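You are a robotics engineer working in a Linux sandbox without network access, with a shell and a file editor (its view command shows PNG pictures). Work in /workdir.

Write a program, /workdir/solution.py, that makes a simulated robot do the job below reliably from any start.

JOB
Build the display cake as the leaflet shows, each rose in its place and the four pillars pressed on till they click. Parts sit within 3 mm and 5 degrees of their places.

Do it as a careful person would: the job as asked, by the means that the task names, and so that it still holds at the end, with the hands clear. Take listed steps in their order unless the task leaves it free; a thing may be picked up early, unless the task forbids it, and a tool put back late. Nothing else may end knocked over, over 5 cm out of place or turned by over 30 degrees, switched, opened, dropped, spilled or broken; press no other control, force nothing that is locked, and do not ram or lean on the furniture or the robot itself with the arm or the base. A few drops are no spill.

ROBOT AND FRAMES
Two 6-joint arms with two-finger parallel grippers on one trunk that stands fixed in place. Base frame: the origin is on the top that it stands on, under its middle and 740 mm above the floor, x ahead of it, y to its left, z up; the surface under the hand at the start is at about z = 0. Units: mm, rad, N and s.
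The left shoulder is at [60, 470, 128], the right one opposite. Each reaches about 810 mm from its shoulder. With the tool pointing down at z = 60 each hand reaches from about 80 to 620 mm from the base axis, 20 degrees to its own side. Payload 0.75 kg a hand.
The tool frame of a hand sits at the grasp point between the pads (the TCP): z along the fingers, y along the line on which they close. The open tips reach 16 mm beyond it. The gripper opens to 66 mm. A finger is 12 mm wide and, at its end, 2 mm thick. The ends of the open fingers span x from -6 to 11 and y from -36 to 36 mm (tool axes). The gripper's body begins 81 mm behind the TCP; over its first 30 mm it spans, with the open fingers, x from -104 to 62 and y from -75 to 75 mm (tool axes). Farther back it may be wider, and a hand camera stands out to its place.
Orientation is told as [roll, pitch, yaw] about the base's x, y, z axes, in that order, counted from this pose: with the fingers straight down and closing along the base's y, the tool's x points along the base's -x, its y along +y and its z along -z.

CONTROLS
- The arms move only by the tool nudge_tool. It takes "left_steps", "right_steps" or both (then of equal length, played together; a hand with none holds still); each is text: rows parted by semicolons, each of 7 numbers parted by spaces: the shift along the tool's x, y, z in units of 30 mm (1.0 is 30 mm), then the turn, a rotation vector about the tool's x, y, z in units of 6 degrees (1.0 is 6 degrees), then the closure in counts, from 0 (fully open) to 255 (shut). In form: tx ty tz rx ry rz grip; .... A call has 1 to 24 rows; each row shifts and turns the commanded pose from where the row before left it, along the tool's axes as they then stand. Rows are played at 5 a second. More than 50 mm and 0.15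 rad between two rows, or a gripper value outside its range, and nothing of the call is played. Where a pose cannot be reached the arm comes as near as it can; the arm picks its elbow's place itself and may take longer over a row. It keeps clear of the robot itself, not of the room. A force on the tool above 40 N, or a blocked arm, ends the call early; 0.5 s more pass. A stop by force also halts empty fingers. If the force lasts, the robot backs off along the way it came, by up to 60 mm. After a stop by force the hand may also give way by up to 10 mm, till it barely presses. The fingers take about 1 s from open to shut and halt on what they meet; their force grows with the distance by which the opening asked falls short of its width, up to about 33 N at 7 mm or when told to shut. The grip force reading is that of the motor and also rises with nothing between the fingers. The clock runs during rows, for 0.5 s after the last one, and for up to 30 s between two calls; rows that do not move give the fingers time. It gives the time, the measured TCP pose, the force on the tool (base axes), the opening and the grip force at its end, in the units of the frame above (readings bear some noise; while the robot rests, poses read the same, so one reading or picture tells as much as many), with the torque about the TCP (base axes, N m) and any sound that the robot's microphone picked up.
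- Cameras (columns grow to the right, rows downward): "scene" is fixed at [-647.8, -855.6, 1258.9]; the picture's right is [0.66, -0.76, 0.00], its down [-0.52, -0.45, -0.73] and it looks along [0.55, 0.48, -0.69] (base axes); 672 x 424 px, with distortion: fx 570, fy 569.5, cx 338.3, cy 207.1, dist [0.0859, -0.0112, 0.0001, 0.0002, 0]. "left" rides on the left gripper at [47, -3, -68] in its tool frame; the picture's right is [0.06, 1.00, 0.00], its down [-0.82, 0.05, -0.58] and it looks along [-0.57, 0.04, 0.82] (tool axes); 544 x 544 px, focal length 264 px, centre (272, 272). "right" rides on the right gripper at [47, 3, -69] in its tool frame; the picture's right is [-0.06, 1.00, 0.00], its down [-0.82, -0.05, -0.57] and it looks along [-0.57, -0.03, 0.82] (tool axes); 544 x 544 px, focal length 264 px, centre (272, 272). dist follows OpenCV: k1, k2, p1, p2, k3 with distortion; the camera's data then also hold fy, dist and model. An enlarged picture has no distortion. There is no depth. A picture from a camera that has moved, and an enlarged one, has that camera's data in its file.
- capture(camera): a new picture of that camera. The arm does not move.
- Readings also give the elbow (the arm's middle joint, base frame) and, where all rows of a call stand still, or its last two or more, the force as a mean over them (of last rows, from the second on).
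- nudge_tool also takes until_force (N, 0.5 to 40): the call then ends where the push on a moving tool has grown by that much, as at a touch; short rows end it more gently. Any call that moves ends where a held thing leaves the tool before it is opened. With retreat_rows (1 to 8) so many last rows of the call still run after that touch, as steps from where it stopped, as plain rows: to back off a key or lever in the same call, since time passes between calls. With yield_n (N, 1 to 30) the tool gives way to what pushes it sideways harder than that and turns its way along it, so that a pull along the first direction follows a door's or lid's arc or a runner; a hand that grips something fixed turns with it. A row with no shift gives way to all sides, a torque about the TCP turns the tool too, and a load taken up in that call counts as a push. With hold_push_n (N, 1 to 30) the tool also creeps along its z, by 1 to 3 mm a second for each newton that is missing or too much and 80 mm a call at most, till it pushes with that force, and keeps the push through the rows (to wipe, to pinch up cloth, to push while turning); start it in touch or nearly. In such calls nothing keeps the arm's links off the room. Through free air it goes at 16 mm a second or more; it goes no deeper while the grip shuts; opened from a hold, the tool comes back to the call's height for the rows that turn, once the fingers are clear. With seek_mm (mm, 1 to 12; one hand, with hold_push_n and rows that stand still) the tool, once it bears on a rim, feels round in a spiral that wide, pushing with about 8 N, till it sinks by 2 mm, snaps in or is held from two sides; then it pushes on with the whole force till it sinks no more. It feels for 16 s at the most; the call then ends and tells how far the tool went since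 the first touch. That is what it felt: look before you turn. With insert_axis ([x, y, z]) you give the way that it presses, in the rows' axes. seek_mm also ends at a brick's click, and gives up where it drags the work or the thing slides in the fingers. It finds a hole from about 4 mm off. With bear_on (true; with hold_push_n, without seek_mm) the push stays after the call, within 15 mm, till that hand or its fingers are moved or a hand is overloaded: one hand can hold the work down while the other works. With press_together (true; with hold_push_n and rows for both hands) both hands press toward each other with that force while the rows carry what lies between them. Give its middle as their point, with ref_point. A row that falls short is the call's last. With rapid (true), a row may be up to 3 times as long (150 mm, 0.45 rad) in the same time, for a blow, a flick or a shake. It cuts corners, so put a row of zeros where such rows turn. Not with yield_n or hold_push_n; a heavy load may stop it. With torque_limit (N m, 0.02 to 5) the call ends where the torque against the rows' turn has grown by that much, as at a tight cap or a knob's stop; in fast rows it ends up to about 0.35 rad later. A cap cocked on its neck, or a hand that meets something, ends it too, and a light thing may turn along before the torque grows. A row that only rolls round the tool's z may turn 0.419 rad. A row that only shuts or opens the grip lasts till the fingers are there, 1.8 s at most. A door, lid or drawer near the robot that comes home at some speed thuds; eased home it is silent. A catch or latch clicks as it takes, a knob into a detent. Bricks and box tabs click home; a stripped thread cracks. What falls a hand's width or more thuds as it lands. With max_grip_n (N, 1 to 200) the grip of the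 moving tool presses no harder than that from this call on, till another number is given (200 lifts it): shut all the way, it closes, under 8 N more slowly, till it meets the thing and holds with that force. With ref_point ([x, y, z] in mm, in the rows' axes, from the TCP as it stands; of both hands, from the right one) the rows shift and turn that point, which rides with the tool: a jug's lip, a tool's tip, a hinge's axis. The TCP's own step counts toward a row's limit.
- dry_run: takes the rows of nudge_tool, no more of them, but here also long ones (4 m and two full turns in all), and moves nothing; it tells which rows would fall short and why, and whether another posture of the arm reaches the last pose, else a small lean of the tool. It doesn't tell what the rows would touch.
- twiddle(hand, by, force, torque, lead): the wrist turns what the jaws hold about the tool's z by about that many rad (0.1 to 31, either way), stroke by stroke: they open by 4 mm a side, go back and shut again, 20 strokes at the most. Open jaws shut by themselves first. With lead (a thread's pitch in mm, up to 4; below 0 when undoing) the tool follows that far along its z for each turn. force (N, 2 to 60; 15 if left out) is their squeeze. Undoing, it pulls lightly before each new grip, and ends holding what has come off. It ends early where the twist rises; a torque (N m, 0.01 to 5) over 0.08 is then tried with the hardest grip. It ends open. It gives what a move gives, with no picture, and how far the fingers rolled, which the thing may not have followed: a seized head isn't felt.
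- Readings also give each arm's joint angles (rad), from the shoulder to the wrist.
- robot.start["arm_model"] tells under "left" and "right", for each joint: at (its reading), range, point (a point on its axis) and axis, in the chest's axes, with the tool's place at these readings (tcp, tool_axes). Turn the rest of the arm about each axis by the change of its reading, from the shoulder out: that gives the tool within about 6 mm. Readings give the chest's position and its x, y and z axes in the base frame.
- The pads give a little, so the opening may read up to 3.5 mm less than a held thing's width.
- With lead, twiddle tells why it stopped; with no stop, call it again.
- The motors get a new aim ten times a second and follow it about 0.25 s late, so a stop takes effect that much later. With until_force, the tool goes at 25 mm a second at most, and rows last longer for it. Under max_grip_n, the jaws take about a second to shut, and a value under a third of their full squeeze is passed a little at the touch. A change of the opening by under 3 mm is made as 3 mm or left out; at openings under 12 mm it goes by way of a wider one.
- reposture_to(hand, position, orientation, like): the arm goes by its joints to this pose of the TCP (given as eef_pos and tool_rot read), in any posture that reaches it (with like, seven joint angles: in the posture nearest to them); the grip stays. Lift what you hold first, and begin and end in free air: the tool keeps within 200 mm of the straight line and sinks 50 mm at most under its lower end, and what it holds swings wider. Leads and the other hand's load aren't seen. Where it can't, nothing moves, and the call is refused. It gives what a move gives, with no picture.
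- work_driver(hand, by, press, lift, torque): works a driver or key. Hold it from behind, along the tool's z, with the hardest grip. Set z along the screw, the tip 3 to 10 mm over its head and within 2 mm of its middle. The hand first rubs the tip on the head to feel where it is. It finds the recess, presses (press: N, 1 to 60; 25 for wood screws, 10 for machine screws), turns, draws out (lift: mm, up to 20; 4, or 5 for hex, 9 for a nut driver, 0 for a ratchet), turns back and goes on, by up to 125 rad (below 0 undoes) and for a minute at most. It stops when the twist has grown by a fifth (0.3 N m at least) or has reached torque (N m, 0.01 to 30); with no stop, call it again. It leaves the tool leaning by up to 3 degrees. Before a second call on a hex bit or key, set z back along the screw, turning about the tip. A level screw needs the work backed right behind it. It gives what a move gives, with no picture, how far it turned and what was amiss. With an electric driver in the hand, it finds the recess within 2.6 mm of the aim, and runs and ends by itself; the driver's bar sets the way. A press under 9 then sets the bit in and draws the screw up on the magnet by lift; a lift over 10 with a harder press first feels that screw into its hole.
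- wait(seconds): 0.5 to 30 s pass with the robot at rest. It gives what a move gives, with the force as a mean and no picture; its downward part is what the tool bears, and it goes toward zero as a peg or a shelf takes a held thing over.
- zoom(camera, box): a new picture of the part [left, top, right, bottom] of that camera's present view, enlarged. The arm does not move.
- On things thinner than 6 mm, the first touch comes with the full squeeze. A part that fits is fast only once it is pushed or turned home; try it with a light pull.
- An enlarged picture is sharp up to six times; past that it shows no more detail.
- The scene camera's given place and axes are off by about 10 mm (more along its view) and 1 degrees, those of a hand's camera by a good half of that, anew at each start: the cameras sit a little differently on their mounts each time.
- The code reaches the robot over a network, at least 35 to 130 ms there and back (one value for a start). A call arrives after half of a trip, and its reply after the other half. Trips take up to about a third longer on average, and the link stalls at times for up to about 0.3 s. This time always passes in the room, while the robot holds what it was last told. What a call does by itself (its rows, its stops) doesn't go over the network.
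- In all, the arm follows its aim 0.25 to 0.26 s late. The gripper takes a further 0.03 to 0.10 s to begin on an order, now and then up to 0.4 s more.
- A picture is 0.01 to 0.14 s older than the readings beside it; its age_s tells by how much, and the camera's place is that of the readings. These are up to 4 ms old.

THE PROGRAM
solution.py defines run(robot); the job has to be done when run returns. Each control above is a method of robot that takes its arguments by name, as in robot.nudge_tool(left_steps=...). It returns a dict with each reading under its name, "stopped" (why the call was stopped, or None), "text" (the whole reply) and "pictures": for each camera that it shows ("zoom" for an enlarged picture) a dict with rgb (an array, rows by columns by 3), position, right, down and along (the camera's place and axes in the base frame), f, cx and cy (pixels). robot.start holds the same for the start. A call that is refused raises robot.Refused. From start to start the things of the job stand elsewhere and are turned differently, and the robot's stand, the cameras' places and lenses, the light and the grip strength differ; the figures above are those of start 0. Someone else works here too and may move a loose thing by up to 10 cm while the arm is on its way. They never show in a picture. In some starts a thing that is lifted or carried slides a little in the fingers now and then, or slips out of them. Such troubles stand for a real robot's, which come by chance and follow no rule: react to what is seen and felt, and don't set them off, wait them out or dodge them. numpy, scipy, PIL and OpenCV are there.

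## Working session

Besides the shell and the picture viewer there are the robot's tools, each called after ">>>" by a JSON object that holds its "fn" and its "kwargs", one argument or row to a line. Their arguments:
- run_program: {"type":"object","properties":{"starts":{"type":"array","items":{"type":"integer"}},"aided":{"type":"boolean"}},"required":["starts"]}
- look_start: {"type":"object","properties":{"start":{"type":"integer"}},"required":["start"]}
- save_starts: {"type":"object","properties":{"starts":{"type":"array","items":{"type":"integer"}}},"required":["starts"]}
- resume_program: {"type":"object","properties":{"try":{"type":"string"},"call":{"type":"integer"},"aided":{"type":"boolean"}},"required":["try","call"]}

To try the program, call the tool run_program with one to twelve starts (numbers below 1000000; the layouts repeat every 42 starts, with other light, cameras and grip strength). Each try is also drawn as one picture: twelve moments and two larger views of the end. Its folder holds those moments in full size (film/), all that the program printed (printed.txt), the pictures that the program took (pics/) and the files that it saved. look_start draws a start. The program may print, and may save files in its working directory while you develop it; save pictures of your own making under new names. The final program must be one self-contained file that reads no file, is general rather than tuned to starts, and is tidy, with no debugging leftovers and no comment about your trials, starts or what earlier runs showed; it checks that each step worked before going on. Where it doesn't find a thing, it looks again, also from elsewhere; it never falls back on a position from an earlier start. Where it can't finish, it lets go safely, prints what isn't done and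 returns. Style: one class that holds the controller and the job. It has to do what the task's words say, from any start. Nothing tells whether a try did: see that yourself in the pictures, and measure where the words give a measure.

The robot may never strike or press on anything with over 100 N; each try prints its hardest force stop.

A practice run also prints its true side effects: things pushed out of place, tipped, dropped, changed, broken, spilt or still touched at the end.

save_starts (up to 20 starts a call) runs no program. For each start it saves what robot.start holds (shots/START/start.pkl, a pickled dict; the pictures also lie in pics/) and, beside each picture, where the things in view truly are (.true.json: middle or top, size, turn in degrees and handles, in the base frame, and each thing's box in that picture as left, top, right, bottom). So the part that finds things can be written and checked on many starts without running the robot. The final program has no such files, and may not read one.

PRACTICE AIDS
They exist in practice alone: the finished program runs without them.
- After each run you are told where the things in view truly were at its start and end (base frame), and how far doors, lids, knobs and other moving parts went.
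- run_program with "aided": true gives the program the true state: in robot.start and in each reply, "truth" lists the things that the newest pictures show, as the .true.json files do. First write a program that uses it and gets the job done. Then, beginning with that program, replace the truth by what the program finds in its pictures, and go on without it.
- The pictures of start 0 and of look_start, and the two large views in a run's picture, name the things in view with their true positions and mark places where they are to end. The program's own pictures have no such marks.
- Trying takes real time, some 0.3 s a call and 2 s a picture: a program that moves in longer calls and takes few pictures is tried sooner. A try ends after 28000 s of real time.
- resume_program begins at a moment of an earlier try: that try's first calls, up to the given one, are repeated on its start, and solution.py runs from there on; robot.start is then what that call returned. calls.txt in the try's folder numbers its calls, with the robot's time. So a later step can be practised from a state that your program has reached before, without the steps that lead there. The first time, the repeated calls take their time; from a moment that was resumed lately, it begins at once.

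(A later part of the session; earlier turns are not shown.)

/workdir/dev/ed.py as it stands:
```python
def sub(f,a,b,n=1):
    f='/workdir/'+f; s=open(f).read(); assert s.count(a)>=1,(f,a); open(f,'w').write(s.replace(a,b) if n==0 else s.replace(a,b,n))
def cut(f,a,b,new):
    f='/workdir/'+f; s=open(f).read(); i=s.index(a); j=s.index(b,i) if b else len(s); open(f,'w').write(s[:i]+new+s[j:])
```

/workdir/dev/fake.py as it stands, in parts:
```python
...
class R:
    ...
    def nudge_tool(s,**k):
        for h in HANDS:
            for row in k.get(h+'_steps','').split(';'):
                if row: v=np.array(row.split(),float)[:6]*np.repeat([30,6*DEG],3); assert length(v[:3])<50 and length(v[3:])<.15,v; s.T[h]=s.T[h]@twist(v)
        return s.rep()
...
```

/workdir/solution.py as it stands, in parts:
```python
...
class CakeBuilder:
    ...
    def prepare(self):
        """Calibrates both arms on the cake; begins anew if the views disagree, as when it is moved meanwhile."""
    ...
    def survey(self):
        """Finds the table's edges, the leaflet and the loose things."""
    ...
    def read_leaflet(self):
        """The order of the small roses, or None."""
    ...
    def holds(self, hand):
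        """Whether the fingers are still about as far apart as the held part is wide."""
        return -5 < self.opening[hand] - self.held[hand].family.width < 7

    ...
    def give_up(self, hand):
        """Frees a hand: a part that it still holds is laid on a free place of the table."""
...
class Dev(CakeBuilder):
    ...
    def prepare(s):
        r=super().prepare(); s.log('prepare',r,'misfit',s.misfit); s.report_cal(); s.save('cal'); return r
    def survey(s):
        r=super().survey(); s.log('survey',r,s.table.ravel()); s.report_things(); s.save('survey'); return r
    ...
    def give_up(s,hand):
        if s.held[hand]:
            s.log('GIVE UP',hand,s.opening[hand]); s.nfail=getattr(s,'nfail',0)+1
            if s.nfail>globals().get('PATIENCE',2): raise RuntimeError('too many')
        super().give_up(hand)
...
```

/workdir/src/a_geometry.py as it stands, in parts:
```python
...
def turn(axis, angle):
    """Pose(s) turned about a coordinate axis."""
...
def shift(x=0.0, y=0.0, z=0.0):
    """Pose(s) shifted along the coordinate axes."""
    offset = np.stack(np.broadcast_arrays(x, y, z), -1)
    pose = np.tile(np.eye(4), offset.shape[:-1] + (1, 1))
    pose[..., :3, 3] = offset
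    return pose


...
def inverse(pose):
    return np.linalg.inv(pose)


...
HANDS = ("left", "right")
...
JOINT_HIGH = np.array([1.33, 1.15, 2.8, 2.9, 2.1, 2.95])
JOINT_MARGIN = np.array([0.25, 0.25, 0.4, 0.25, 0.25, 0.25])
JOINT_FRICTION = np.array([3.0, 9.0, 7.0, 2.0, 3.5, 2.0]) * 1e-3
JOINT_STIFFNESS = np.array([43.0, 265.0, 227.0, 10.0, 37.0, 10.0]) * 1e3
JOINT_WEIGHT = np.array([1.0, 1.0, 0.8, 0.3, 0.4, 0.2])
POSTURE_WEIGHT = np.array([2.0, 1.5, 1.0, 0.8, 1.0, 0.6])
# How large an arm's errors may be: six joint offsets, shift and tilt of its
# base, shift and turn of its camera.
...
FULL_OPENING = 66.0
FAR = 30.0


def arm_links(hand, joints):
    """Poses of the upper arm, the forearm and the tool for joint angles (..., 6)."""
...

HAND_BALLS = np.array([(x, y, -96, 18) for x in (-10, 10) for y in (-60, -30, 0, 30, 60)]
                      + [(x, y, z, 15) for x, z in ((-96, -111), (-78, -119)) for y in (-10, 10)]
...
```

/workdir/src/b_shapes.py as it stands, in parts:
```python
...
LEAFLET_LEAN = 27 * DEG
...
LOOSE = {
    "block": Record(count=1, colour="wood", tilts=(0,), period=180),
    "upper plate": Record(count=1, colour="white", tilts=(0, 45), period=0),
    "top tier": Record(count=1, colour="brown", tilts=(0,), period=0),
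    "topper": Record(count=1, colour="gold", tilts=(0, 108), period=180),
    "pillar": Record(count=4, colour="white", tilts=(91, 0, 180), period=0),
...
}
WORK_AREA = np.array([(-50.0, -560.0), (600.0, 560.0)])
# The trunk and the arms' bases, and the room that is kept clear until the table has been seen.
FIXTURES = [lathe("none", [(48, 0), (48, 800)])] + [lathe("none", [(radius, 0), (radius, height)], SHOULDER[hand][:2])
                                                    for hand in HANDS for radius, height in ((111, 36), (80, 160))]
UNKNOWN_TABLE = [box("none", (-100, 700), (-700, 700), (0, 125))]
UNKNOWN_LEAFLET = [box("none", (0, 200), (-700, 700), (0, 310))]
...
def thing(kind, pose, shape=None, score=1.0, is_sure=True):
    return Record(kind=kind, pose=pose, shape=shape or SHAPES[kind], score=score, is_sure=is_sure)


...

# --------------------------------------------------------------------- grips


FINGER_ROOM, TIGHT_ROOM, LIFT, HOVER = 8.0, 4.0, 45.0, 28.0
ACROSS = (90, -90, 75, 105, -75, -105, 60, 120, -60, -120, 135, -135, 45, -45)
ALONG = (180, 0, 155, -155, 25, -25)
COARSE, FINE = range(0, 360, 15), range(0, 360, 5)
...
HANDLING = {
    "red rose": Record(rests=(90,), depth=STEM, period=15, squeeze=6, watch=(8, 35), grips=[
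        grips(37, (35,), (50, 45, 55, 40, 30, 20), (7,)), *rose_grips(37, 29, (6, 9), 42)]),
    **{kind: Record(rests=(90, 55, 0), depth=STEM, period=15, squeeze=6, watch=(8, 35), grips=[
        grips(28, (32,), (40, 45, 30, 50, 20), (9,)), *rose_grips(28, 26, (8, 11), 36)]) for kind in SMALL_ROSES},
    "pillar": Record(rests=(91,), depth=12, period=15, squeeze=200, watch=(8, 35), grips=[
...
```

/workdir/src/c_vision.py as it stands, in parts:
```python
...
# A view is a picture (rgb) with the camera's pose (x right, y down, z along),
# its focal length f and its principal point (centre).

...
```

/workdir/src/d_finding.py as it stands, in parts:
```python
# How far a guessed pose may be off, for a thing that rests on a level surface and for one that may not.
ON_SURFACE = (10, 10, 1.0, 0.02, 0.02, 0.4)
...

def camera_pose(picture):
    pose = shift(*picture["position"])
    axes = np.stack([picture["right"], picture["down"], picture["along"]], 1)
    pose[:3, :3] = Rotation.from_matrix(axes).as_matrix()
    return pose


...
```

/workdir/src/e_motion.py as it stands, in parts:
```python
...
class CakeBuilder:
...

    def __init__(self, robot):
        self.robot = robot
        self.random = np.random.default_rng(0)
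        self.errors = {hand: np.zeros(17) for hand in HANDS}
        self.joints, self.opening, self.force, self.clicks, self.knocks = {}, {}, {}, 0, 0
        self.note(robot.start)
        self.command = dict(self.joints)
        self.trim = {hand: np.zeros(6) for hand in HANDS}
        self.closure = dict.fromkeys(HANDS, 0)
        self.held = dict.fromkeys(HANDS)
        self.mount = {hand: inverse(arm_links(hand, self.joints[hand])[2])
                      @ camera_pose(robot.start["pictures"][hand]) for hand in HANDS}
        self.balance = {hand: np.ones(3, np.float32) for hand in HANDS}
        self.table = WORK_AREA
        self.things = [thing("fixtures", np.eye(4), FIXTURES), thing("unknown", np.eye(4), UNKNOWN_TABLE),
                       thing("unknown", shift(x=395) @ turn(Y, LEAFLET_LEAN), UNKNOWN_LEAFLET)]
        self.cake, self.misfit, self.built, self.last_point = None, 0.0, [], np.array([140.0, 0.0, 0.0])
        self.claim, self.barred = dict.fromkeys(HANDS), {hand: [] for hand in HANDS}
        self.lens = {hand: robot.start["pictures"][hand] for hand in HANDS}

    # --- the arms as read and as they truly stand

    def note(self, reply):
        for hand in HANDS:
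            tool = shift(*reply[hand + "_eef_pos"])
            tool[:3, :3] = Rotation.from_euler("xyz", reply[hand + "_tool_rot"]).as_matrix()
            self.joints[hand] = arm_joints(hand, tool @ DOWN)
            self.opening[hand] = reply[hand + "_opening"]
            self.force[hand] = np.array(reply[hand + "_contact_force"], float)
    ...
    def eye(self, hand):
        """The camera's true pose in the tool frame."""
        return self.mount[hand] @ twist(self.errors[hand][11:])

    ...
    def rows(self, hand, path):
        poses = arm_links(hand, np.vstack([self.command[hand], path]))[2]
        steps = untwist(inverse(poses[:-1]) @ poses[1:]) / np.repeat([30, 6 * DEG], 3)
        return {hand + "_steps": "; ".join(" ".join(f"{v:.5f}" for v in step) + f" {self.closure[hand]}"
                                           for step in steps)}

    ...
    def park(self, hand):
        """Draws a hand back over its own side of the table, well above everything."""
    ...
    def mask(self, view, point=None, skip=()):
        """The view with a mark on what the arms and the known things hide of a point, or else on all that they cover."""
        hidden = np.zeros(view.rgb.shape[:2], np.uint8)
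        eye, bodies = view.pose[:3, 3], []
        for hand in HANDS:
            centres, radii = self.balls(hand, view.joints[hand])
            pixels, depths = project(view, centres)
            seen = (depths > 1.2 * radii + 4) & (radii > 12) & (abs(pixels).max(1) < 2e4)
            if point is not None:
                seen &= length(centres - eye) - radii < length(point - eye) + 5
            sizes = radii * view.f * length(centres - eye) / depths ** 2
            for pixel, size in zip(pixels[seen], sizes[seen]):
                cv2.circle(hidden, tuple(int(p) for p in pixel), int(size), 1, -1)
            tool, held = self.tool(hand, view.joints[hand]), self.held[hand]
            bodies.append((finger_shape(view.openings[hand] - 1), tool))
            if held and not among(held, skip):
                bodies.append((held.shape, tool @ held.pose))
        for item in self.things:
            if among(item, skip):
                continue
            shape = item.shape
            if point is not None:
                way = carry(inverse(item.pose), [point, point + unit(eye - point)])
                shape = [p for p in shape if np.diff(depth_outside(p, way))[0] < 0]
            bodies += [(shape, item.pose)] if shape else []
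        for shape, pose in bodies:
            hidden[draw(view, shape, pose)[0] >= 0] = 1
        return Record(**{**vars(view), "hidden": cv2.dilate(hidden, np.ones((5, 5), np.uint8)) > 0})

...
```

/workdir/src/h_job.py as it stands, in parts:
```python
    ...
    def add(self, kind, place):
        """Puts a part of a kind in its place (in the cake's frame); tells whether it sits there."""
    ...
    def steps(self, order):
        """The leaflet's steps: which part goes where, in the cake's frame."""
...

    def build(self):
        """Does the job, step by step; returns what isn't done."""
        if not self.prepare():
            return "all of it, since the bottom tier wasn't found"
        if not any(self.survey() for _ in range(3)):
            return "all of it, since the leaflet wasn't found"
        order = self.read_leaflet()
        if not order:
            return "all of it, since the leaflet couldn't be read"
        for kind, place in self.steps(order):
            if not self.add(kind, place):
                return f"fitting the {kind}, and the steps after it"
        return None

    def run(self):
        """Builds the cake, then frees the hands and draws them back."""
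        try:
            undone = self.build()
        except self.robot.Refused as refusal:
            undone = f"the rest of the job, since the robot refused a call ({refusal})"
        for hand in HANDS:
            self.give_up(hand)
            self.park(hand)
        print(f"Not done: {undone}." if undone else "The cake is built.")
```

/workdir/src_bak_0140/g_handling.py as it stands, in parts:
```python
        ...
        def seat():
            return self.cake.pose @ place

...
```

```bash
cd /workdir && cat > /tmp/e.py <<'E'
exec(open('/workdir/dev/ed.py').read())
sub('src/a_geometry.py','''JOINT_MARGIN = np.array([0.25, 0.25, 0.4, 0.25, 0.25, 0.25])
JOINT_FRICTION = np.array([3.0, 9.0, 7.0, 2.0, 3.5, 2.0]) * 1e-3
JOINT_STIFFNESS = np.array([43.0, 265.0, 227.0, 10.0, 37.0, 10.0]) * 1e3
JOINT_WEIGHT''','''JOINT_MARGIN = np.array([0.25, 0.25, 0.4, 0.25, 0.25, 0.25])
# How far each joint stops short of its aim (rad), and how stiff it is (N mm per rad).
JOINT_FRICTION = np.array([3.0, 9.0, 7.0, 2.0, 3.5, 2.0]) * 1e-3
JOINT_STIFFNESS = np.array([43.0, 265.0, 227.0, 10.0, 37.0, 10.0]) * 1e3
# How much each joint counts toward the length of a way, and toward the variety of postures.
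JOINT_WEIGHT''')
sub('src/a_geometry.py','''FAR = 30.0
''','''# Gaps from this width on all count as free.
FAR = 30.0
''')
sub('src/a_geometry.py','''HAND_BALLS = np''','''# Balls (x, y, z, radius) that fill the gripper's body with its camera, the upper arm and the forearm.
HAND_BALLS = np''')
sub('src/b_shapes.py','''WORK_AREA = np''','''# The least and the most x and y of the room in front of the trunk in which the hands work.
WORK_AREA = np''')
sub('src/b_shapes.py','''# --------------------------------------------------------------------- grips


FINGER_ROOM, TIGHT_ROOM, LIFT, HOVER = 8.0, 4.0, 45.0, 28.0
ACROSS''','''# --------------------------------------------------------------------- grips

# The room left beside a part by the open fingers, and how high a part is lifted and is held over its seat.
FINGER_ROOM, TIGHT_ROOM, LIFT, HOVER = 8.0, 4.0, 45.0, 28.0
# Leans of the fingers from a part's axis, and turns about it (degrees).
ACROSS''')
sub('src/c_vision.py','''# its focal length f and its principal point (centre).''','''# its focal length f, its principal point (centre) and a mark on what is hidden.''')
sub('src/d_finding.py','''# How far a guessed pose may be off''','''# ------------------------------------------------------------ finding things

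# How far a guessed pose may be off''')
sub('src/e_motion.py','''        """The view with a mark on what the arms and the known things hide of a point, or else on all that they cover."""''',
'''        """The view with a mark on what the arms and the known things hide of a point, or else on all they cover."""''')
s=open('src/e_motion.py').read()
a=s.index('    def __init__'); b=s.index('    # --- the arms as read')
s=s[:a]+'''    def __init__(self, robot):
        self.robot = robot
        self.random = np.random.default_rng(0)
        # The latest readings, and how many clicks and stops by force there have been.
        self.joints, self.opening, self.force, self.clicks, self.knocks = {}, {}, {}, 0, 0
        self.note(robot.start)
        # What each arm was last told, how far that has to lead the readings, and what the hand holds.
        self.command, self.closure = dict(self.joints), dict.fromkeys(HANDS, 0)
        self.trim = {hand: np.zeros(6) for hand in HANDS}
        self.held = dict.fromkeys(HANDS)
        # The postures that an arm is about to take, and the tool poses that have failed with the present part.
        self.claim, self.barred = dict.fromkeys(HANDS), {hand: [] for hand in HANDS}
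        # The arms' errors, how badly the views of the cake disagree with them, and the hands' cameras.
        self.errors, self.misfit = {hand: np.zeros(17) for hand in HANDS}, 0.0
        self.lens = {hand: robot.start["pictures"][hand] for hand in HANDS}
        self.mount = {hand: inverse(arm_links(hand, self.joints[hand])[2]) @ camera_pose(self.lens[hand])
                      for hand in HANDS}
        self.balance = {hand: np.ones(3, np.float32) for hand in HANDS}
        # All that is known of the room, what of it belongs to the cake, and where a search begins.
        self.table = WORK_AREA
        self.things = [thing("fixtures", np.eye(4), FIXTURES), thing("unknown", np.eye(4), UNKNOWN_TABLE),
                       thing("unknown", shift(x=395) @ turn(Y, LEAFLET_LEAN), UNKNOWN_LEAFLET)]
        self.cake, self.built, self.last_point = None, [], np.array([140.0, 0.0, 0.0])

'''+s[b:]
open('src/e_motion.py','w').write(s)
s=open('src/h_job.py').read()
s=s[:s.index('    def build(self)')]+'''    def build(self):
        """Does the job, step by step; returns what kept it from finishing, or None."""
        if not self.prepare():
            return "the bottom tier wasn't found"
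        if not any(self.survey() for _ in range(3)):
            return "the leaflet wasn't found"
        order = self.read_leaflet()
        if not order:
            return "the leaflet couldn't be read"
        for kind, place in self.steps(order):
            if not self.add(kind, place):
                return f"the {kind} couldn't be found or put in its place"
        return None

    def run(self):
        """Builds the cake, then frees the hands, draws them back and tells what isn't done."""
        try:
            trouble = self.build()
        except Exception as error:  # Whatever has gone wrong, the hands still have to let go safely.
            trouble = f"the work broke off with {error!r}"
        for hand in HANDS:
            self.give_up(hand)
            self.park(hand)
        fitted = [item.kind for item in self.built]
        left = ", ".join(kind for kind in HANDLING if fitted.count(kind) < LOOSE[kind].count)
        print(f"Not done, since {trouble}. Still to be fitted: {left}." if trouble else "The cake is built.")
'''
open('src/h_job.py','w').write(s)
import glob
F=sorted(glob.glob('src/[a-z]_*.py'))
for f in F:
    s=open(f).read().strip('\n')
    open(f,'w').write(s+('\n' if 'z_' in f else '\n\n' if f[4] in 'efg' else '\n\n\n'))
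E
python /tmp/e.py; cat > dev/final.sh <<'E'
#!/bin/bash
cd /workdir; cat src/[a-h]_*.py src/z_run.py > solution.py
python - <<'P'
import ast,re
s=open('solution.py').read(); t=ast.parse(s); L=s.split('\n')
print(len(L),'lines; long:',[i+1 for i,l in enumerate(L) if len(l)>120],'trailing:',[i+1 for i,l in enumerate(L) if l!=l.rstrip()],'3 blanks:',s.count('\n\n\n\n'))
names=set()
for n in ast.walk(t):
    if isinstance(n,ast.FunctionDef): names.add(n.name)
    if isinstance(n,ast.Attribute) and isinstance(n.ctx,ast.Store): names.add(n.attr)
    if isinstance(n,ast.Name) and isinstance(n.ctx,ast.Store): names.add(n.id)
    if isinstance(n,ast.alias): names.add(n.asname or n.name)
print('used once:',[n for n in names if len(re.findall(r'\b%s\b'%re.escape(n),s))<2])
for f in ast.walk(t):
    if isinstance(f,ast.FunctionDef):
        st={n.id for n in ast.walk(f) if isinstance(n,ast.Name) and isinstance(n.ctx,ast.Store)}|{a.arg for a in f.args.args}
        ld={n.id for n in ast.walk(f) if isinstance(n,ast.Name) and isinstance(n.ctx,ast.Load)}
        if st-ld-{'_','self'}: print('unused local',f.name,st-ld-{'_'})
        if f.end_lineno-f.lineno>40: print('long',f.name,f.end_lineno-f.lineno)
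print('no doc:',[f.name for f in ast.walk(t) if isinstance(f,ast.FunctionDef) and not ast.get_docstring(f) and f.end_lineno-f.lineno>3])
print('colours',[c for c in re.findall(r'^    "(\w+)": \(\d',s,re.M) if s.count('"%s"'%c)<2])
print(re.findall(r'(?i).*\b(?:trial|debug|todo|pickle|open\(|truth|earlier).*',s))
P
E
chmod +x dev/final.sh; dev/final.sh; tail -8 solution.py; grep -n -B3 -A2 "^# -----\|^    # --- " solution.py | grep -v "^--$" | awk -F'[-:]' '{print}' | cut -c1-80 | head -120
```

```text
1907 lines; long: [] trailing: [] 3 blanks: 0
used once: ['__init__']
no doc: ['camera_pose', '__init__', 'note', 'rows', 'residuals']
colours ['pink', 'yellow']
[]
            self.park(hand)
        fitted = [item.kind for item in self.built]
        left = ", ".join(kind for kind in HANDLING if fitted.count(kind) < LOOSE[kind].count)
        print(f"Not done, since {trouble}. Still to be fitted: {left}." if trouble else "The cake is built.")


def run(robot):
    CakeBuilder(robot).run()
15-from scipy.spatial.distance import cdist
16-from scipy.spatial.transform import Rotation
17-
18:# ------------------------------------------------------------------ geometry
19-
20-X, Y, Z = 0, 1, 2
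92-    return np.array([first @ twist(step * t) for t in np.arange(1, count + 1)
93-
94-
95:# ---------------------------------------------------------------------- arms
96-
97-HANDS = ("left", "right")
157-FORE_BALLS = np.array([(0, 0, z, 34) for z in (60, 110, 160, 210, 260)], flo
158-
159-
160:# -------------------------------------------------------------------- shape
161-# A shape is a list of convex pieces of one colour each. Its frame has the
162-# origin under its middle and z up, as the thing stands in the finished cake
317-            for item in things for p in item.shape]
318-
319-
320:# --------------------------------------------------------------------- grip
321-
322-# The room left beside a part by the open fingers, and how high a part is li
375-}
376-
377-
378:# -------------------------------------------------------------------- visio
379-# A view is a picture (rgb) with the camera's pose (x right, y down, z along
380-# its focal length f, its principal point (centre) and a mark on what is hid
555-    return moved(step), np.sum(abs(residuals(step)) < 2) / max(total, 20)
556-
557-
558:# ------------------------------------------------------------ finding thing
559-
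560-# How far a guessed pose may be off, for a thing that rests on a level surfa
825-    return None
826-
827-
828:# ---------------------------------------------------------------- controlle
829-
830-
855-                       thing("unknown", shift(x=395) @ turn(Y, LEAFLET_LEAN)
856-        self.cake, self.built, self.last_point = None, [], np.array([140.0, 
857-
858:    # --- the arms as read and as they truly stand
859-
860-    def note(self, reply):
891-        joints[..., (3, 5)] = (joints[..., (3, 5)] + np.pi) % (2 * np.pi) - 
892-        return joints
893-
894:    # --- collisions
895-
896-    def balls(self, hand, joints, opening=None):
960-            cost[inside] = np.where(gaps.min(0) >= least, awkward, np.inf)
961-        return cost.reshape(tools.shape[:-2])
962-
963:    # --- motion
964-
965-    def rows(self, hand, path):
1093-            self.grip(hand, FULL_OPENING)
1094-        return True
1095-
1096:    # --- pictures
1097-
1098-    def look(self, hand, point=None, width=None):
1145-        return (shift(*point) @ turn(Z, azimuth * DEG) @ turn(Y, (elevation
1146-                @ turn(Z, (90 + roll) * DEG) @ turn(X, pitch * DEG) @ inver
1147-
1148:    # --- calibration
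1149-
1150-    def find_cake(self, hand, sightings):
1203-        self.misfit = np.sum(residuals(least_squares(residuals, guess, max_
1204-        return True
1205-
1206:    # --- getting to know the table
1207-
1208-    def prepare(self):
1358-                    return order
1359-        return None
1360-
1361:    # --- finding a part
1362-
1363-    def near_hand(self, point):
1442-            self.take_stock()
1443-        return item if among(item, self.things) else None
1444-
1445:    # --- choosing a grip
1446-
1447-    def grip_costs(self, hand, tools, opening, lift, skip=(), least=1.5):
1525-            self.barred[move.hand].append((tool, 1000))
1526-        return None
1527-
1528:    # --- picking up and putting down
1529-
1530-    def push_clear(self, item):
1660-                return poses[costs.argmin()]
1661-        return None
1662-
1663:    # --- fitting a part
1664-
1665-    def move_cake(self, pose):
1819-        turned = abs((heading(off) / DEG + period / 2) % period - period / 
1820-        return length(off[:3, 3]) < 2.2 * slack and max(tilt_of(off), turne
1821-
1822:    # --- the job
1823-
1824-    def add(self, kind, place):
```

```bash
cd /workdir && cat > /tmp/e.py <<'E'
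exec(open('/workdir/dev/ed.py').read())
sub('src/e_motion.py','''    def note(self, reply):
''','''    def note(self, reply):
        """Takes in the readings of a reply."""
''')
sub('src/e_motion.py','''    def rows(self, hand, path):
''','''    def rows(self, hand, path):
        """The rows that take a hand's command through these joint angles, as an argument of nudge_tool."""
''')
sub('src/d_finding.py','''def camera_pose(picture):
''','''def camera_pose(picture):
    """The pose of the camera that took a picture, as the robot gives it."""
''')
E
python /tmp/e.py; dev/final.sh; python -c "import runpy; print(runpy.run_path('/workdir/solution.py')['run'])"; cp solution.py final_a.py
```

```text
1910 lines; long: [] trailing: [] 3 blanks: 0
used once: ['__init__']
no doc: ['__init__', 'residuals']
colours ['pink', 'yellow']
[]
<function run at 0x7f28c8205580>
```

>>> {"fn": "run_program", "kwargs": {
  "starts": [30,31,32,33,34,35,36,37,38,39,40,41]
}}

```text
start 30: the program ran to its end; ended at 1395 s after 1007 calls; force stops 0; side effects: none; picture: runs/033_start30/film.png
truly, at the start (base frame, mm): bottom tier middle [300.0, 100.0, 49.0], turned -90.0 degrees; red paste rose middle [422.0, 483.0, 18.0], turned -21.0 degrees; pink paste rose middle [126.0, 149.0, 18.0], turned -49.0 degrees; yellow paste rose middle [596.0, 298.0, 18.0], turned -118.0 degrees; white paste rose middle [342.0, 502.0, 18.0], turned -87.0 degrees; upper plate middle [293.0, -135.0, 17.0], turned -86.0 degrees; top tier middle [410.0, 311.0, 24.0], turned -71.0 degrees; heart topper middle [350.0, 430.0, 31.0], turned -151.0 degrees; cake pillar middle [406.0, -224.0, 11.0], turned 82.0 degrees; cake pillar middle [211.0, -294.0, 11.0], turned -148.0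 degrees; cake pillar middle [86.0, 1.0, 11.0], turned 96.0 degrees; cake pillar middle [328.0, -329.0, 11.0], turned 178.0 degrees; display cake leaflet middle [566.0, -112.0, 133.0], turned -93.0 degrees; flower block middle [270.0, 375.0, 12.0], turned -90.0 degrees
truly, at the end (base frame, mm): bottom tier middle [298.0, 96.0, 49.0], turned -90.0 degrees; red paste rose middle [299.0, 96.0, 92.0], turned -24.0 degrees; pink paste rose middle [230.0, 151.0, 84.0], turned 12.0 degrees; yellow paste rose middle [212.0, 96.0, 84.0], turned 71.0 degrees; white paste rose middle [229.0, 43.0, 84.0], turned 85.0 degrees; upper plate middle [298.0, 96.0, 170.0], turned -90.0 degrees; top tier middle [297.0, 95.0, 189.0], turned -119.0 degrees; heart topper middle [298.0, 95.0, 232.0], turned -91.0 degrees; cake pillar middle [335.0, 132.0, 124.0], turned -104.0 degrees; cake pillar middle [334.0, 60.0, 124.0], turned -112.0 degrees; cake pillar middle [262.0, 60.0, 124.0], turned -158.0 degrees; cake pillar middle [263.0, 132.0, 124.0], turned -75.0 degrees; flower block middle [270.0, 375.0, 12.0], turned -90.0 degrees; display cake leaflet middle [566.0, -112.0, 133.0], turned -93.0 degrees
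The cake is built.

start 31: the program ran to its end; ended at 1581 s after 1102 calls; force stops 0; side effects: none; picture: runs/033_start31/film.png
truly, at the start (base frame, mm): bottom tier middle [251.0, 99.0, 49.0], turned -88.0 degrees; red paste rose middle [328.0, 469.0, 15.0], turned -91.0 degrees; pink paste rose middle [355.0, 283.0, 18.0], turned -151.0 degrees; yellow paste rose middle [409.0, 202.0, 18.0], turned 6.0 degrees; white paste rose middle [226.0, 566.0, 18.0], turned 61.0 degrees; upper plate middle [368.0, -188.0, 17.0], turned -4.0 degrees; top tier middle [481.0, 301.0, 24.0], turned 88.0 degrees; heart topper middle [433.0, 518.0, 31.0], turned -110.0 degrees; cake pillar middle [222.0, -206.0, 11.0], turned -167.0 degrees; cake pillar middle [79.0, -273.0, 11.0], turned 95.0 degrees; cake pillar middle [273.0, -321.0, 11.0], turned 143.0 degrees; cake pillar middle [96.0, -80.0, 11.0], turned 172.0 degrees; flower block middle [270.0, 375.0, 12.0], turned -90.0 degrees; display cake leaflet middle [578.0, -133.0, 133.0], turned -89.0 degrees
truly, at the end (base frame, mm): bottom tier middle [250.0, 94.0, 49.0], turned -89.0 degrees; red paste rose middle [251.0, 94.0, 92.0], turned -29.0 degrees; pink paste rose middle [180.0, 146.0, 84.0], turned -166.0 degrees; yellow paste rose middle [164.0, 92.0, 84.0], turned -134.0 degrees; white paste rose middle [183.0, 39.0, 84.0], turned 109.0 degrees; upper plate middle [251.0, 94.0, 170.0], turned 1.0 degrees; top tier middle [251.0, 93.0, 189.0], turned 50.0 degrees; heart topper middle [251.0, 94.0, 232.0], turned -89.0 degrees; cake pillar middle [287.0, 59.0, 124.0], turned -103.0 degrees; cake pillar middle [213.0, 129.0, 124.0], turned -74.0 degrees; cake pillar middle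 [285.0, 131.0, 124.0], turned -87.0 degrees; cake pillar middle [215.0, 57.0, 124.0], turned -90.0 degrees; flower block middle [270.0, 375.0, 12.0], turned -90.0 degrees; display cake leaflet middle [578.0, -133.0, 133.0], turned -89.0 degrees
The cake is built.

start 32: the program ran to its end; ended at 1368 s after 1056 calls; force stops 0; side effects: none; picture: runs/033_start32/film.png
truly, at the start (base frame, mm): bottom tier middle [250.0, 50.0, 49.0], turned -90.0 degrees; red paste rose middle [9.0, 213.0, 18.0], turned 169.0 degrees; pink paste rose middle [408.0, 371.0, 18.0], turned 75.0 degrees; yellow paste rose middle [342.0, 378.0, 18.0], turned 51.0 degrees; white paste rose middle [319.0, 440.0, 18.0], turned -143.0 degrees; upper plate middle [322.0, -259.0, 17.0], turned -103.0 degrees; top tier middle [364.0, 254.0, 24.0], turned -81.0 degrees; heart topper middle [479.0, 259.0, 31.0], turned 102.0 degrees; cake pillar middle [61.0, -128.0, 11.0], turned 15.0 degrees; cake pillar middle [106.0, -260.0, 11.0], turned -67.0 degrees; cake pillar middle [201.0, -146.0, 11.0], turned -175.0 degrees; cake pillar middle [333.0, -122.0, 11.0], turned 49.0 degrees; flower block middle [220.0, 325.0, 12.0], turned -90.0 degrees; display cake leaflet middle [524.0, -190.0, 133.0], turned -90.0 degrees
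truly, at the end (base frame, mm): bottom tier middle [249.0, 45.0, 49.0], turned -90.0 degrees; red paste rose middle [250.0, 45.0, 92.0], turned -46.0 degrees; pink paste rose middle [181.0, 99.0, 84.0], turned -7.0 degrees; yellow paste rose middle [163.0, 45.0, 84.0], turned 166.0 degrees; white paste rose middle [181.0, -8.0, 84.0], turned -14.0 degrees; upper plate middle [249.0, 45.0, 170.0], turned 0.0 degrees; top tier middle [250.0, 45.0, 189.0], turned -107.0 degrees; heart topper middle [250.0, 45.0, 232.0], turned 90.0 degrees; cake pillar middle [285.0, 81.0, 124.0], turned -89.0 degrees; cake pillar middle [213.0, 81.0, 124.0], turned -44.0 degrees; cake pillar middle [285.0, 9.0, 124.0], turned -71.0 degrees; cake pillar middle [213.0, 9.0, 124.0], turned -95.0 degrees; flower block middle [220.0, 325.0, 12.0], turned -90.0 degrees; display cake leaflet middle [524.0, -190.0, 133.0], turned -90.0 degrees
The cake is built.

start 33: the program ran to its end; ended at 1266 s after 998 calls; force stops 0; side effects: none; picture: runs/033_start33/film.png
truly, at the start (base frame, mm): bottom tier middle [317.0, -80.0, 49.0], turned 4.0 degrees; red paste rose middle [403.0, 217.0, 22.0], turned -91.0 degrees; pink paste rose middle [600.0, 122.0, 18.0], turned 76.0 degrees; yellow paste rose middle [509.0, 343.0, 18.0], turned -69.0 degrees; white paste rose middle [92.0, 304.0, 18.0], turned 121.0 degrees; upper plate middle [427.0, -324.0, 17.0], turned -15.0 degrees; top tier middle [428.0, 148.0, 24.0], turned -91.0 degrees; heart topper middle [165.0, 174.0, 31.0], turned 146.0 degrees; cake pillar middle [442.0, -492.0, 11.0], turned 94.0 degrees; cake pillar middle [155.0, -316.0, 11.0], turned -24.0 degrees; cake pillar middle [370.0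, -516.0, 11.0], turned -38.0 degrees; cake pillar middle [293.0, -335.0, 11.0], turned -96.0 degrees; flower block middle [320.0, 225.0, 12.0], turned -90.0 degrees; display cake leaflet middle [622.0, -296.0, 133.0], turned -90.0 degrees
truly, at the end (base frame, mm): bottom tier middle [316.0, -82.0, 49.0], turned 4.0 degrees; red paste rose middle [316.0, -82.0, 92.0], turned -145.0 degrees; pink paste rose middle [267.0, -154.0, 84.0], turned 26.0 degrees; yellow paste rose middle [322.0, -168.0, 84.0], turned -147.0 degrees; white paste rose middle [374.0, -147.0, 84.0], turned -135.0 degrees; upper plate middle [316.0, -83.0, 170.0], turned 4.0 degrees; top tier middle [315.0, -83.0, 189.0], turned -164.0 degrees; heart topper middle [315.0, -83.0, 232.0], turned -176.0 degrees; cake pillar middle [282.0, -120.0, 124.0], turned -73.0 degrees; cake pillar middle [354.0, -115.0, 124.0], turned -39.0 degrees; cake pillar middle [277.0, -49.0, 124.0], turned -69.0 degrees; flower block middle [320.0, 225.0, 12.0], turned -90.0 degrees; display cake leaflet middle [622.0, -296.0, 133.0], turned -90.0 degrees
The cake is built.

start 34: the program ran to its end; ended at 1377 s after 1064 calls; force stops 0; side effects: none; picture: runs/033_start34/film.png
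truly, at the start (base frame, mm): bottom tier middle [300.0, 0.0, 49.0], turned -90.0 degrees; red paste rose middle [523.0, 278.0, 18.0], turned 25.0 degrees; pink paste rose middle [434.0, 370.0, 18.0], turned 148.0 degrees; yellow paste rose middle [92.0, 341.0, 18.0], turned 4.0 degrees; white paste rose middle [347.0, 369.0, 18.0], turned -130.0 degrees; upper plate middle [375.0, -215.0, 17.0], turned -90.0 degrees; top tier middle [373.0, 194.0, 24.0], turned -92.0 degrees; heart topper middle [169.0, 231.0, 31.0], turned -43.0 degrees; cake pillar middle [338.0, -441.0, 11.0], turned -54.0 degrees; cake pillar middle [132.0, -331.0, 11.0], turned 41.0 degrees; cake pillar middle [256.0, -201.0, 11.0], turned 65.0 degrees; cake pillar middle [332.0, -324.0, 11.0], turned -160.0 degrees; flower block middle [270.0, 275.0, 12.0], turned -90.0 degrees; display cake leaflet middle [575.0, -189.0, 133.0], turned -91.0 degrees
truly, at the end (base frame, mm): bottom tier middle [299.0, -5.0, 49.0], turned -90.0 degrees; red paste rose middle [298.0, -5.0, 92.0], turned -18.0 degrees; pink paste rose middle [231.0, 50.0, 84.0], turned 2.0 degrees; yellow paste rose middle [212.0, -4.0, 84.0], turned 76.0 degrees; white paste rose middle [230.0, -57.0, 84.0], turned 89.0 degrees; upper plate middle [299.0, -5.0, 170.0], turned -90.0 degrees; top tier middle [298.0, -5.0, 189.0], turned -106.0 degrees; heart topper middle [298.0, -5.0, 232.0], turned 89.0 degrees; cake pillar middle [335.0, 31.0, 124.0], turned -75.0 degrees; cake pillar middle [263.0, 32.0, 124.0], turned -86.0 degrees; cake pillar middle [334.0, -41.0, 124.0], turned -109.0 degrees; cake pillar middle [262.0, -40.0, 124.0], turned -80.0 degrees; flower block middle [270.0, 275.0, 12.0], turned -90.0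 degrees; display cake leaflet middle [575.0, -189.0, 133.0], turned -91.0 degrees
The cake is built.

start 35: the program ran to its end; ended at 1272 s after 995 calls; force stops 0; side effects: none; picture: runs/033_start35/film.png
truly, at the start (base frame, mm): bottom tier middle [300.0, 0.0, 49.0], turned -90.0 degrees; red paste rose middle [145.0, 278.0, 18.0], turned -105.0 degrees; pink paste rose middle [396.0, 298.0, 18.0], turned 16.0 degrees; yellow paste rose middle [96.0, 324.0, 18.0], turned 141.0 degrees; white paste rose middle [511.0, 35.0, 18.0], turned -105.0 degrees; upper plate middle [376.0, -232.0, 17.0], turned -88.0 degrees; top tier middle [385.0, 190.0, 24.0], turned -90.0 degrees; heart topper middle [526.0, 237.0, 31.0], turned -120.0 degrees; cake pillar middle [238.0, -243.0, 11.0], turned 94.0 degrees; cake pillar middle [99.0, -311.0, 11.0], turned -76.0 degrees; cake pillar middle [369.0, -413.0, 11.0], turned -54.0 degrees; cake pillar middle [206.0, -415.0, 11.0], turned 92.0 degrees; flower block middle [270.0, 275.0, 12.0], turned -90.0 degrees; display cake leaflet middle [562.0, -264.0, 133.0], turned -91.0 degrees
truly, at the end (base frame, mm): bottom tier middle [298.0, -4.0, 49.0], turned -91.0 degrees; red paste rose middle [299.0, -4.0, 92.0], turned 29.0 degrees; pink paste rose middle [231.0, 50.0, 84.0], turned 57.0 degrees; yellow paste rose middle [212.0, -3.0, 84.0], turned 159.0 degrees; white paste rose middle [230.0, -57.0, 84.0], turned -56.0 degrees; upper plate middle [298.0, -5.0, 170.0], turned 0.0 degrees; top tier middle [298.0, -4.0, 189.0], turned -96.0 degrees; heart topper middle [297.0, -4.0, 232.0], turned -92.0 degrees; cake pillar middle [262.0, -40.0, 124.0], turned -65.0 degrees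; cake pillar middle [334.0, -41.0, 124.0], turned -84.0 degrees; cake pillar middle [263.0, 32.0, 124.0], turned -89.0 degrees; display cake leaflet middle [562.0, -264.0, 133.0], turned -91.0 degrees; flower block middle [270.0, 275.0, 12.0], turned -90.0 degrees
The cake is built.

start 36: the program ran to its end; ended at 1271 s after 1005 calls; force stops 0; side effects: none; picture: runs/033_start36/film.png
truly, at the start (base frame, mm): bottom tier middle [350.0, -50.0, 49.0], turned -90.0 degrees; red paste rose middle [114.0, 127.0, 18.0], turned 89.0 degrees; pink paste rose middle [587.0, 186.0, 18.0], turned 34.0 degrees; yellow paste rose middle [501.0, 249.0, 18.0], turned 128.0 degrees; white paste rose middle [382.0, 409.0, 18.0], turned 74.0 degrees; upper plate middle [393.0, -305.0, 17.0], turned 80.0 degrees; top tier middle [568.0, 53.0, 24.0], turned -114.0 degrees; heart topper middle [401.0, 215.0, 31.0], turned -107.0 degrees; cake pillar middle [502.0, -72.0, 11.0], turned 69.0 degrees; cake pillar middle [211.0, -234.0, 11.0], turned 81.0 degrees; cake pillar middle [432.0, -437.0, 11.0], turned 141.0 degrees; cake pillar middle [231.0, -423.0, 11.0], turned 50.0 degrees; flower block middle [320.0, 225.0, 12.0], turned -90.0 degrees; display cake leaflet middle [628.0, -273.0, 133.0], turned -91.0 degrees
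truly, at the end (base frame, mm): bottom tier middle [347.0, -55.0, 49.0], turned -91.0 degrees; red paste rose middle [347.0, -56.0, 92.0], turned 150.0 degrees; pink paste rose middle [280.0, -1.0, 84.0], turned -8.0 degrees; yellow paste rose middle [260.0, -54.0, 84.0], turned 53.0 degrees; white paste rose middle [278.0, -108.0, 84.0], turned -7.0 degrees; upper plate middle [347.0, -56.0, 170.0], turned 89.0 degrees; top tier middle [347.0, -57.0, 189.0], turned -151.0 degrees; heart topper middle [347.0, -57.0, 232.0], turned 89.0 degrees; cake pillar middle [311.0, -91.0, 124.0], turned -108.0 degrees; cake pillar middle [383.0, -92.0, 124.0], turned -84.0 degrees; cake pillar middle [311.0, -19.0, 124.0], turned -92.0 degrees; flower block middle [320.0, 225.0, 12.0], turned -90.0 degrees; display cake leaflet middle [628.0, -273.0, 133.0], turned -91.0 degrees
The cake is built.

start 37: the program ran to its end; ended at 1792 s after 1309 calls; force stops 0; side effects: none; picture: runs/033_start37/film.png
truly, at the start (base frame, mm): bottom tier middle [265.0, -8.0, 49.0], turned -93.0 degrees; red paste rose middle [96.0, 276.0, 18.0], turned -102.0 degrees; pink paste rose middle [134.0, 209.0, 18.0], turned 104.0 degrees; yellow paste rose middle [197.0, 353.0, 18.0], turned 27.0 degrees; white paste rose middle [343.0, 370.0, 18.0], turned 141.0 degrees; upper plate middle [44.0, -248.0, 17.0], turned -75.0 degrees; top tier middle [461.0, 124.0, 24.0], turned -90.0 degrees; heart topper middle [359.0, 272.0, 31.0], turned 34.0 degrees; cake pillar middle [431.0, -270.0, 11.0], turned -93.0 degrees; cake pillar middle [288.0, -228.0, 11.0], turned -133.0 degrees; cake pillar middle [69.0, -110.0, 11.0], turned -59.0 degrees; cake pillar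 middle [205.0, -277.0, 11.0], turned 126.0 degrees; flower block middle [270.0, 275.0, 12.0], turned -90.0 degrees; display cake leaflet middle [580.0, -264.0, 133.0], turned -89.0 degrees
truly, at the end (base frame, mm): bottom tier middle [264.0, -11.0, 49.0], turned -93.0 degrees; red paste rose middle [265.0, -11.0, 92.0], turned -34.0 degrees; pink paste rose middle [199.0, 46.0, 84.0], turned 42.0 degrees; yellow paste rose middle [178.0, -7.0, 84.0], turned 113.0 degrees; white paste rose middle [193.0, -61.0, 84.0], turned 59.0 degrees; upper plate middle [264.0, -11.0, 170.0], turned 177.0 degrees; top tier middle [264.0, -12.0, 189.0], turned -110.0 degrees; heart topper middle [265.0, -12.0, 232.0], turned 87.0 degrees; cake pillar middle [302.0, 23.0, 124.0], turned -93.0 degrees; cake pillar middle [298.0, -49.0, 124.0], turned -112.0 degrees; cake pillar middle [230.0, 27.0, 124.0], turned -75.0 degrees; cake pillar middle [226.0, -45.0, 124.0], turned -99.0 degrees; display cake leaflet middle [580.0, -264.0, 133.0], turned -89.0 degrees; flower block middle [270.0, 275.0, 12.0], turned -90.0 degrees
The cake is built.

start 38: the program ran to its end; ended at 1723 s after 1378 calls; force stops 0; side effects: none; picture: runs/033_start38/film.png
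truly, at the start (base frame, mm): bottom tier middle [244.0, -42.0, 49.0], turned -89.0 degrees; red paste rose middle [63.0, 96.0, 18.0], turned 159.0 degrees; pink paste rose middle [424.0, 13.0, 18.0], turned 153.0 degrees; yellow paste rose middle [313.0, 321.0, 18.0], turned -137.0 degrees; white paste rose middle [64.0, 175.0, 18.0], turned 15.0 degrees; upper plate middle [306.0, -260.0, 17.0], turned -89.0 degrees; top tier middle [389.0, 182.0, 24.0], turned -24.0 degrees; heart topper middle [512.0, 229.0, 31.0], turned 46.0 degrees; cake pillar middle [88.0, -262.0, 11.0], turned 149.0 degrees; cake pillar middle [346.0, -438.0, 11.0], turned 176.0 degrees; cake pillar middle [222.0, -421.0, 11.0], turned -127.0 degrees; cake pillar middle [189.0, -269.0, 11.0], turned -76.0 degrees; flower block middle [220.0, 225.0, 12.0], turned -90.0 degrees; display cake leaflet middle [532.0, -256.0, 133.0], turned -90.0 degrees
truly, at the end (base frame, mm): bottom tier middle [243.0, -46.0, 49.0], turned -89.0 degrees; red paste rose middle [244.0, -46.0, 92.0], turned 90.0 degrees; pink paste rose middle [173.0, 6.0, 84.0], turned 150.0 degrees; yellow paste rose middle [157.0, -48.0, 84.0], turned 75.0 degrees; white paste rose middle [177.0, -101.0, 84.0], turned 26.0 degrees; upper plate middle [243.0, -46.0, 170.0], turned 1.0 degrees; top tier middle [243.0, -46.0, 189.0], turned -52.0 degrees; heart topper middle [243.0, -47.0, 232.0], turned -87.0 degrees; cake pillar middle [280.0, -81.0, 124.0], turned -123.0 degrees; cake pillar middle [206.0, -11.0, 124.0], turned -67.0 degrees; cake pillar middle [208.0, -83.0, 124.0], turned -69.0 degrees; cake pillar middle [278.0, -9.0, 124.0], turned -6.0 degrees; display cake leaflet middle [532.0, -256.0, 133.0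], turned -90.0 degrees; flower block middle [220.0, 225.0, 12.0], turned -90.0 degrees
The cake is built.

start 39: the program ran to its end; ended at 1279 s after 989 calls; force stops 0; side effects: none; picture: runs/033_start39/film.png
truly, at the start (base frame, mm): bottom tier middle [352.0, 38.0, 49.0], turned -86.0 degrees; red paste rose middle [407.0, 255.0, 15.0], turned 116.0 degrees; pink paste rose middle [184.0, 237.0, 18.0], turned 1.0 degrees; yellow paste rose middle [301.0, 546.0, 18.0], turned 27.0 degrees; white paste rose middle [475.0, 445.0, 18.0], turned -102.0 degrees; upper plate middle [427.0, -212.0, 17.0], turned -68.0 degrees; top tier middle [484.0, 262.0, 24.0], turned -148.0 degrees; heart topper middle [158.0, 152.0, 31.0], turned 37.0 degrees; cake pillar middle [163.0, -279.0, 11.0], turned 93.0 degrees; cake pillar middle [291.0, -298.0, 11.0], turned 105.0 degrees; cake pillar middle [250.0, -194.0, 11.0], turned -123.0 degrees; flower block middle [320.0, 325.0, 12.0], turned -90.0 degrees; display cake leaflet middle [624.0, -190.0, 133.0], turned -90.0 degrees
truly, at the end (base frame, mm): bottom tier middle [351.0, 35.0, 49.0], turned -87.0 degrees; red paste rose middle [350.0, 35.0, 92.0], turned 4.0 degrees; pink paste rose middle [280.0, 84.0, 84.0], turned 81.0 degrees; yellow paste rose middle [264.0, 30.0, 84.0], turned -101.0 degrees; white paste rose middle [285.0, -22.0, 84.0], turned 120.0 degrees; upper plate middle [351.0, 35.0, 170.0], turned -87.0 degrees; top tier middle [352.0, 35.0, 189.0], turned 172.0 degrees; heart topper middle [351.0, 36.0, 232.0], turned 93.0 degrees; cake pillar middle [313.0, 68.0, 124.0], turned -71.0 degrees; cake pillar middle [389.0, 1.0, 124.0], turned -86.0 degrees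; cake pillar middle [317.0, -3.0, 124.0], turned -119.0 degrees; flower block middle [320.0, 325.0, 12.0], turned -90.0 degrees
The cake is built.

start 40: the program ran to its end; ended at 1293 s after 982 calls; force stops 0; side effects: none; picture: runs/033_start40/film.png
truly, at the start (base frame, mm): bottom tier middle [350.0, -50.0, 49.0], turned -90.0 degrees; red paste rose middle [154.0, 290.0, 18.0], turned 156.0 degrees; pink paste rose middle [407.0, 262.0, 18.0], turned -58.0 degrees; yellow paste rose middle [473.0, 297.0, 18.0], turned -59.0 degrees; white paste rose middle [165.0, 104.0, 18.0], turned -76.0 degrees; upper plate middle [401.0, -281.0, 17.0], turned -104.0 degrees; top tier middle [435.0, 140.0, 24.0], turned -90.0 degrees; heart topper middle [625.0, 121.0, 31.0], turned -20.0 degrees; cake pillar middle [226.0, -408.0, 11.0], turned 75.0 degrees; cake pillar middle [102.0, -273.0, 11.0], turned 57.0 degrees; cake pillar middle [401.0, -402.0, 11.0], turned -14.0 degrees; cake pillar middle [407.0, -524.0, 11.0], turned 78.0 degrees; flower block middle [320.0, 225.0, 12.0], turned -90.0 degrees; display cake leaflet middle [619.0, -265.0, 133.0], turned -91.0 degrees
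truly, at the end (base frame, mm): bottom tier middle [348.0, -54.0, 49.0], turned -90.0 degrees; red paste rose middle [348.0, -54.0, 92.0], turned 60.0 degrees; pink paste rose middle [280.0, -1.0, 84.0], turned -154.0 degrees; yellow paste rose middle [262.0, -54.0, 84.0], turned -143.0 degrees; white paste rose middle [280.0, -107.0, 84.0], turned -178.0 degrees; upper plate middle [348.0, -54.0, 170.0], turned -90.0 degrees; top tier middle [348.0, -55.0, 189.0], turned 74.0 degrees; heart topper middle [348.0, -55.0, 232.0], turned -90.0 degrees; cake pillar middle [384.0, -18.0, 124.0], turned -101.0 degrees; cake pillar middle [384.0, -90.0, 124.0], turned -106.0 degrees; cake pillar middle [312.0, -90.0, 124.0], turned -79.0 degrees; cake pillar middle [312.0, -18.0, 124.0], turned -75.0 degrees; flower block middle [320.0, 225.0, 12.0], turned -90.0 degrees; display cake leaflet middle [619.0, -265.0, 133.0], turned -91.0 degrees
The cake is built.

start 41: the program ran to its end; ended at 1377 s after 1059 calls; force stops 0; side effects: none; picture: runs/033_start41/film.png
truly, at the start (base frame, mm): bottom tier middle [300.0, -50.0, 49.0], turned -90.0 degrees; red paste rose middle [158.0, 300.0, 22.0], turned 98.0 degrees; pink paste rose middle [339.0, 359.0, 18.0], turned 3.0 degrees; yellow paste rose middle [398.0, 295.0, 18.0], turned -77.0 degrees; white paste rose middle [345.0, 290.0, 18.0], turned 112.0 degrees; upper plate middle [380.0, -328.0, 17.0], turned 96.0 degrees; top tier middle [396.0, 162.0, 24.0], turned -108.0 degrees; heart topper middle [93.0, 252.0, 31.0], turned -103.0 degrees; cake pillar middle [138.0, -120.0, 11.0], turned -21.0 degrees; cake pillar middle [267.0, -434.0, 11.0], turned 99.0 degrees; cake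 pillar middle [205.0, -237.0, 11.0], turned 33.0 degrees; cake pillar middle [103.0, -350.0, 11.0], turned -7.0 degrees; flower block middle [270.0, 225.0, 12.0], turned -90.0 degrees; display cake leaflet middle [568.0, -303.0, 133.0], turned -91.0 degrees
truly, at the end (base frame, mm): bottom tier middle [298.0, -54.0, 49.0], turned -90.0 degrees; red paste rose middle [298.0, -54.0, 92.0], turned -74.0 degrees; pink paste rose middle [231.0, 0.0, 84.0], turned 47.0 degrees; yellow paste rose middle [212.0, -54.0, 84.0], turned 137.0 degrees; white paste rose middle [230.0, -108.0, 84.0], turned -20.0 degrees; upper plate middle [298.0, -55.0, 170.0], turned 180.0 degrees; top tier middle [298.0, -55.0, 189.0], turned -138.0 degrees; heart topper middle [297.0, -55.0, 232.0], turned 90.0 degrees; cake pillar middle [262.0, -90.0, 124.0], turned -110.0 degrees; cake pillar middle [335.0, -18.0, 124.0], turned -103.0 degrees; cake pillar middle [334.0, -90.0, 124.0], turned -121.0 degrees; cake pillar middle [263.0, -18.0, 124.0], turned -55.0 degrees; flower block middle [270.0, 225.0, 12.0], turned -90.0 degrees; display cake leaflet middle [568.0, -303.0, 133.0], turned -91.0 degrees
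The cake is built.
```

```bash
cd /workdir; ls runs/033_start33 runs/033_start33/film; head -5 runs/033_start33/calls.txt | cut -c1-220; grep -v -E "^ *[0-9]+.*(nudge_tool|zoom|wait|dry_run)" runs/033_start33/calls.txt | head -5 | cut -c1-200; for d in runs/033_*; do echo "$d snap $(grep -c -i snap $d/calls.txt) thud $(grep -c -i thud $d/calls.txt) left $(grep -c -i 'left the tool' $d/calls.txt) stopped $(grep -c -i 'stopped' $d/calls.txt) refused $(grep -c -i refus $d/calls.txt)"; done
```

```text
runs/033_start33:
calls.txt
film
film.png
pics
printed.txt
solution.py

runs/033_start33/film:
00_0s.png
01_35s.png
02_78s.png
03_136s.png
04_194s.png
05_307s.png
06_430s.png
07_596s.png
08_772s.png
09_951s.png
10_1111s.png
11_1266s.png
1 1.0 s nudge_tool
2 2.0 s nudge_tool
3 4.6 s nudge_tool
4 7.5 s nudge_tool
5 8.8 s wait
runs/033_start30 snap 0 thud 0 left 0 stopped 0 refused 0
runs/033_start31 snap 0 thud 0 left 0 stopped 0 refused 0
runs/033_start32 snap 0 thud 0 left 0 stopped 0 refused 0
runs/033_start33 snap 0 thud 0 left 0 stopped 0 refused 0
runs/033_start34 snap 0 thud 0 left 0 stopped 0 refused 0
runs/033_start35 snap 0 thud 0 left 0 stopped 0 refused 0
runs/033_start36 snap 0 thud 0 left 0 stopped 0 refused 0
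runs/033_start37 snap 0 thud 0 left 0 stopped 0 refused 0
runs/033_start38 snap 0 thud 0 left 0 stopped 0 refused 0
runs/033_start39 snap 0 thud 0 left 0 stopped 0 refused 0
runs/033_start40 snap 0 thud 0 left 0 stopped 0 refused 0
runs/033_start41 snap 0 thud 0 left 0 stopped 0 refused 0
```

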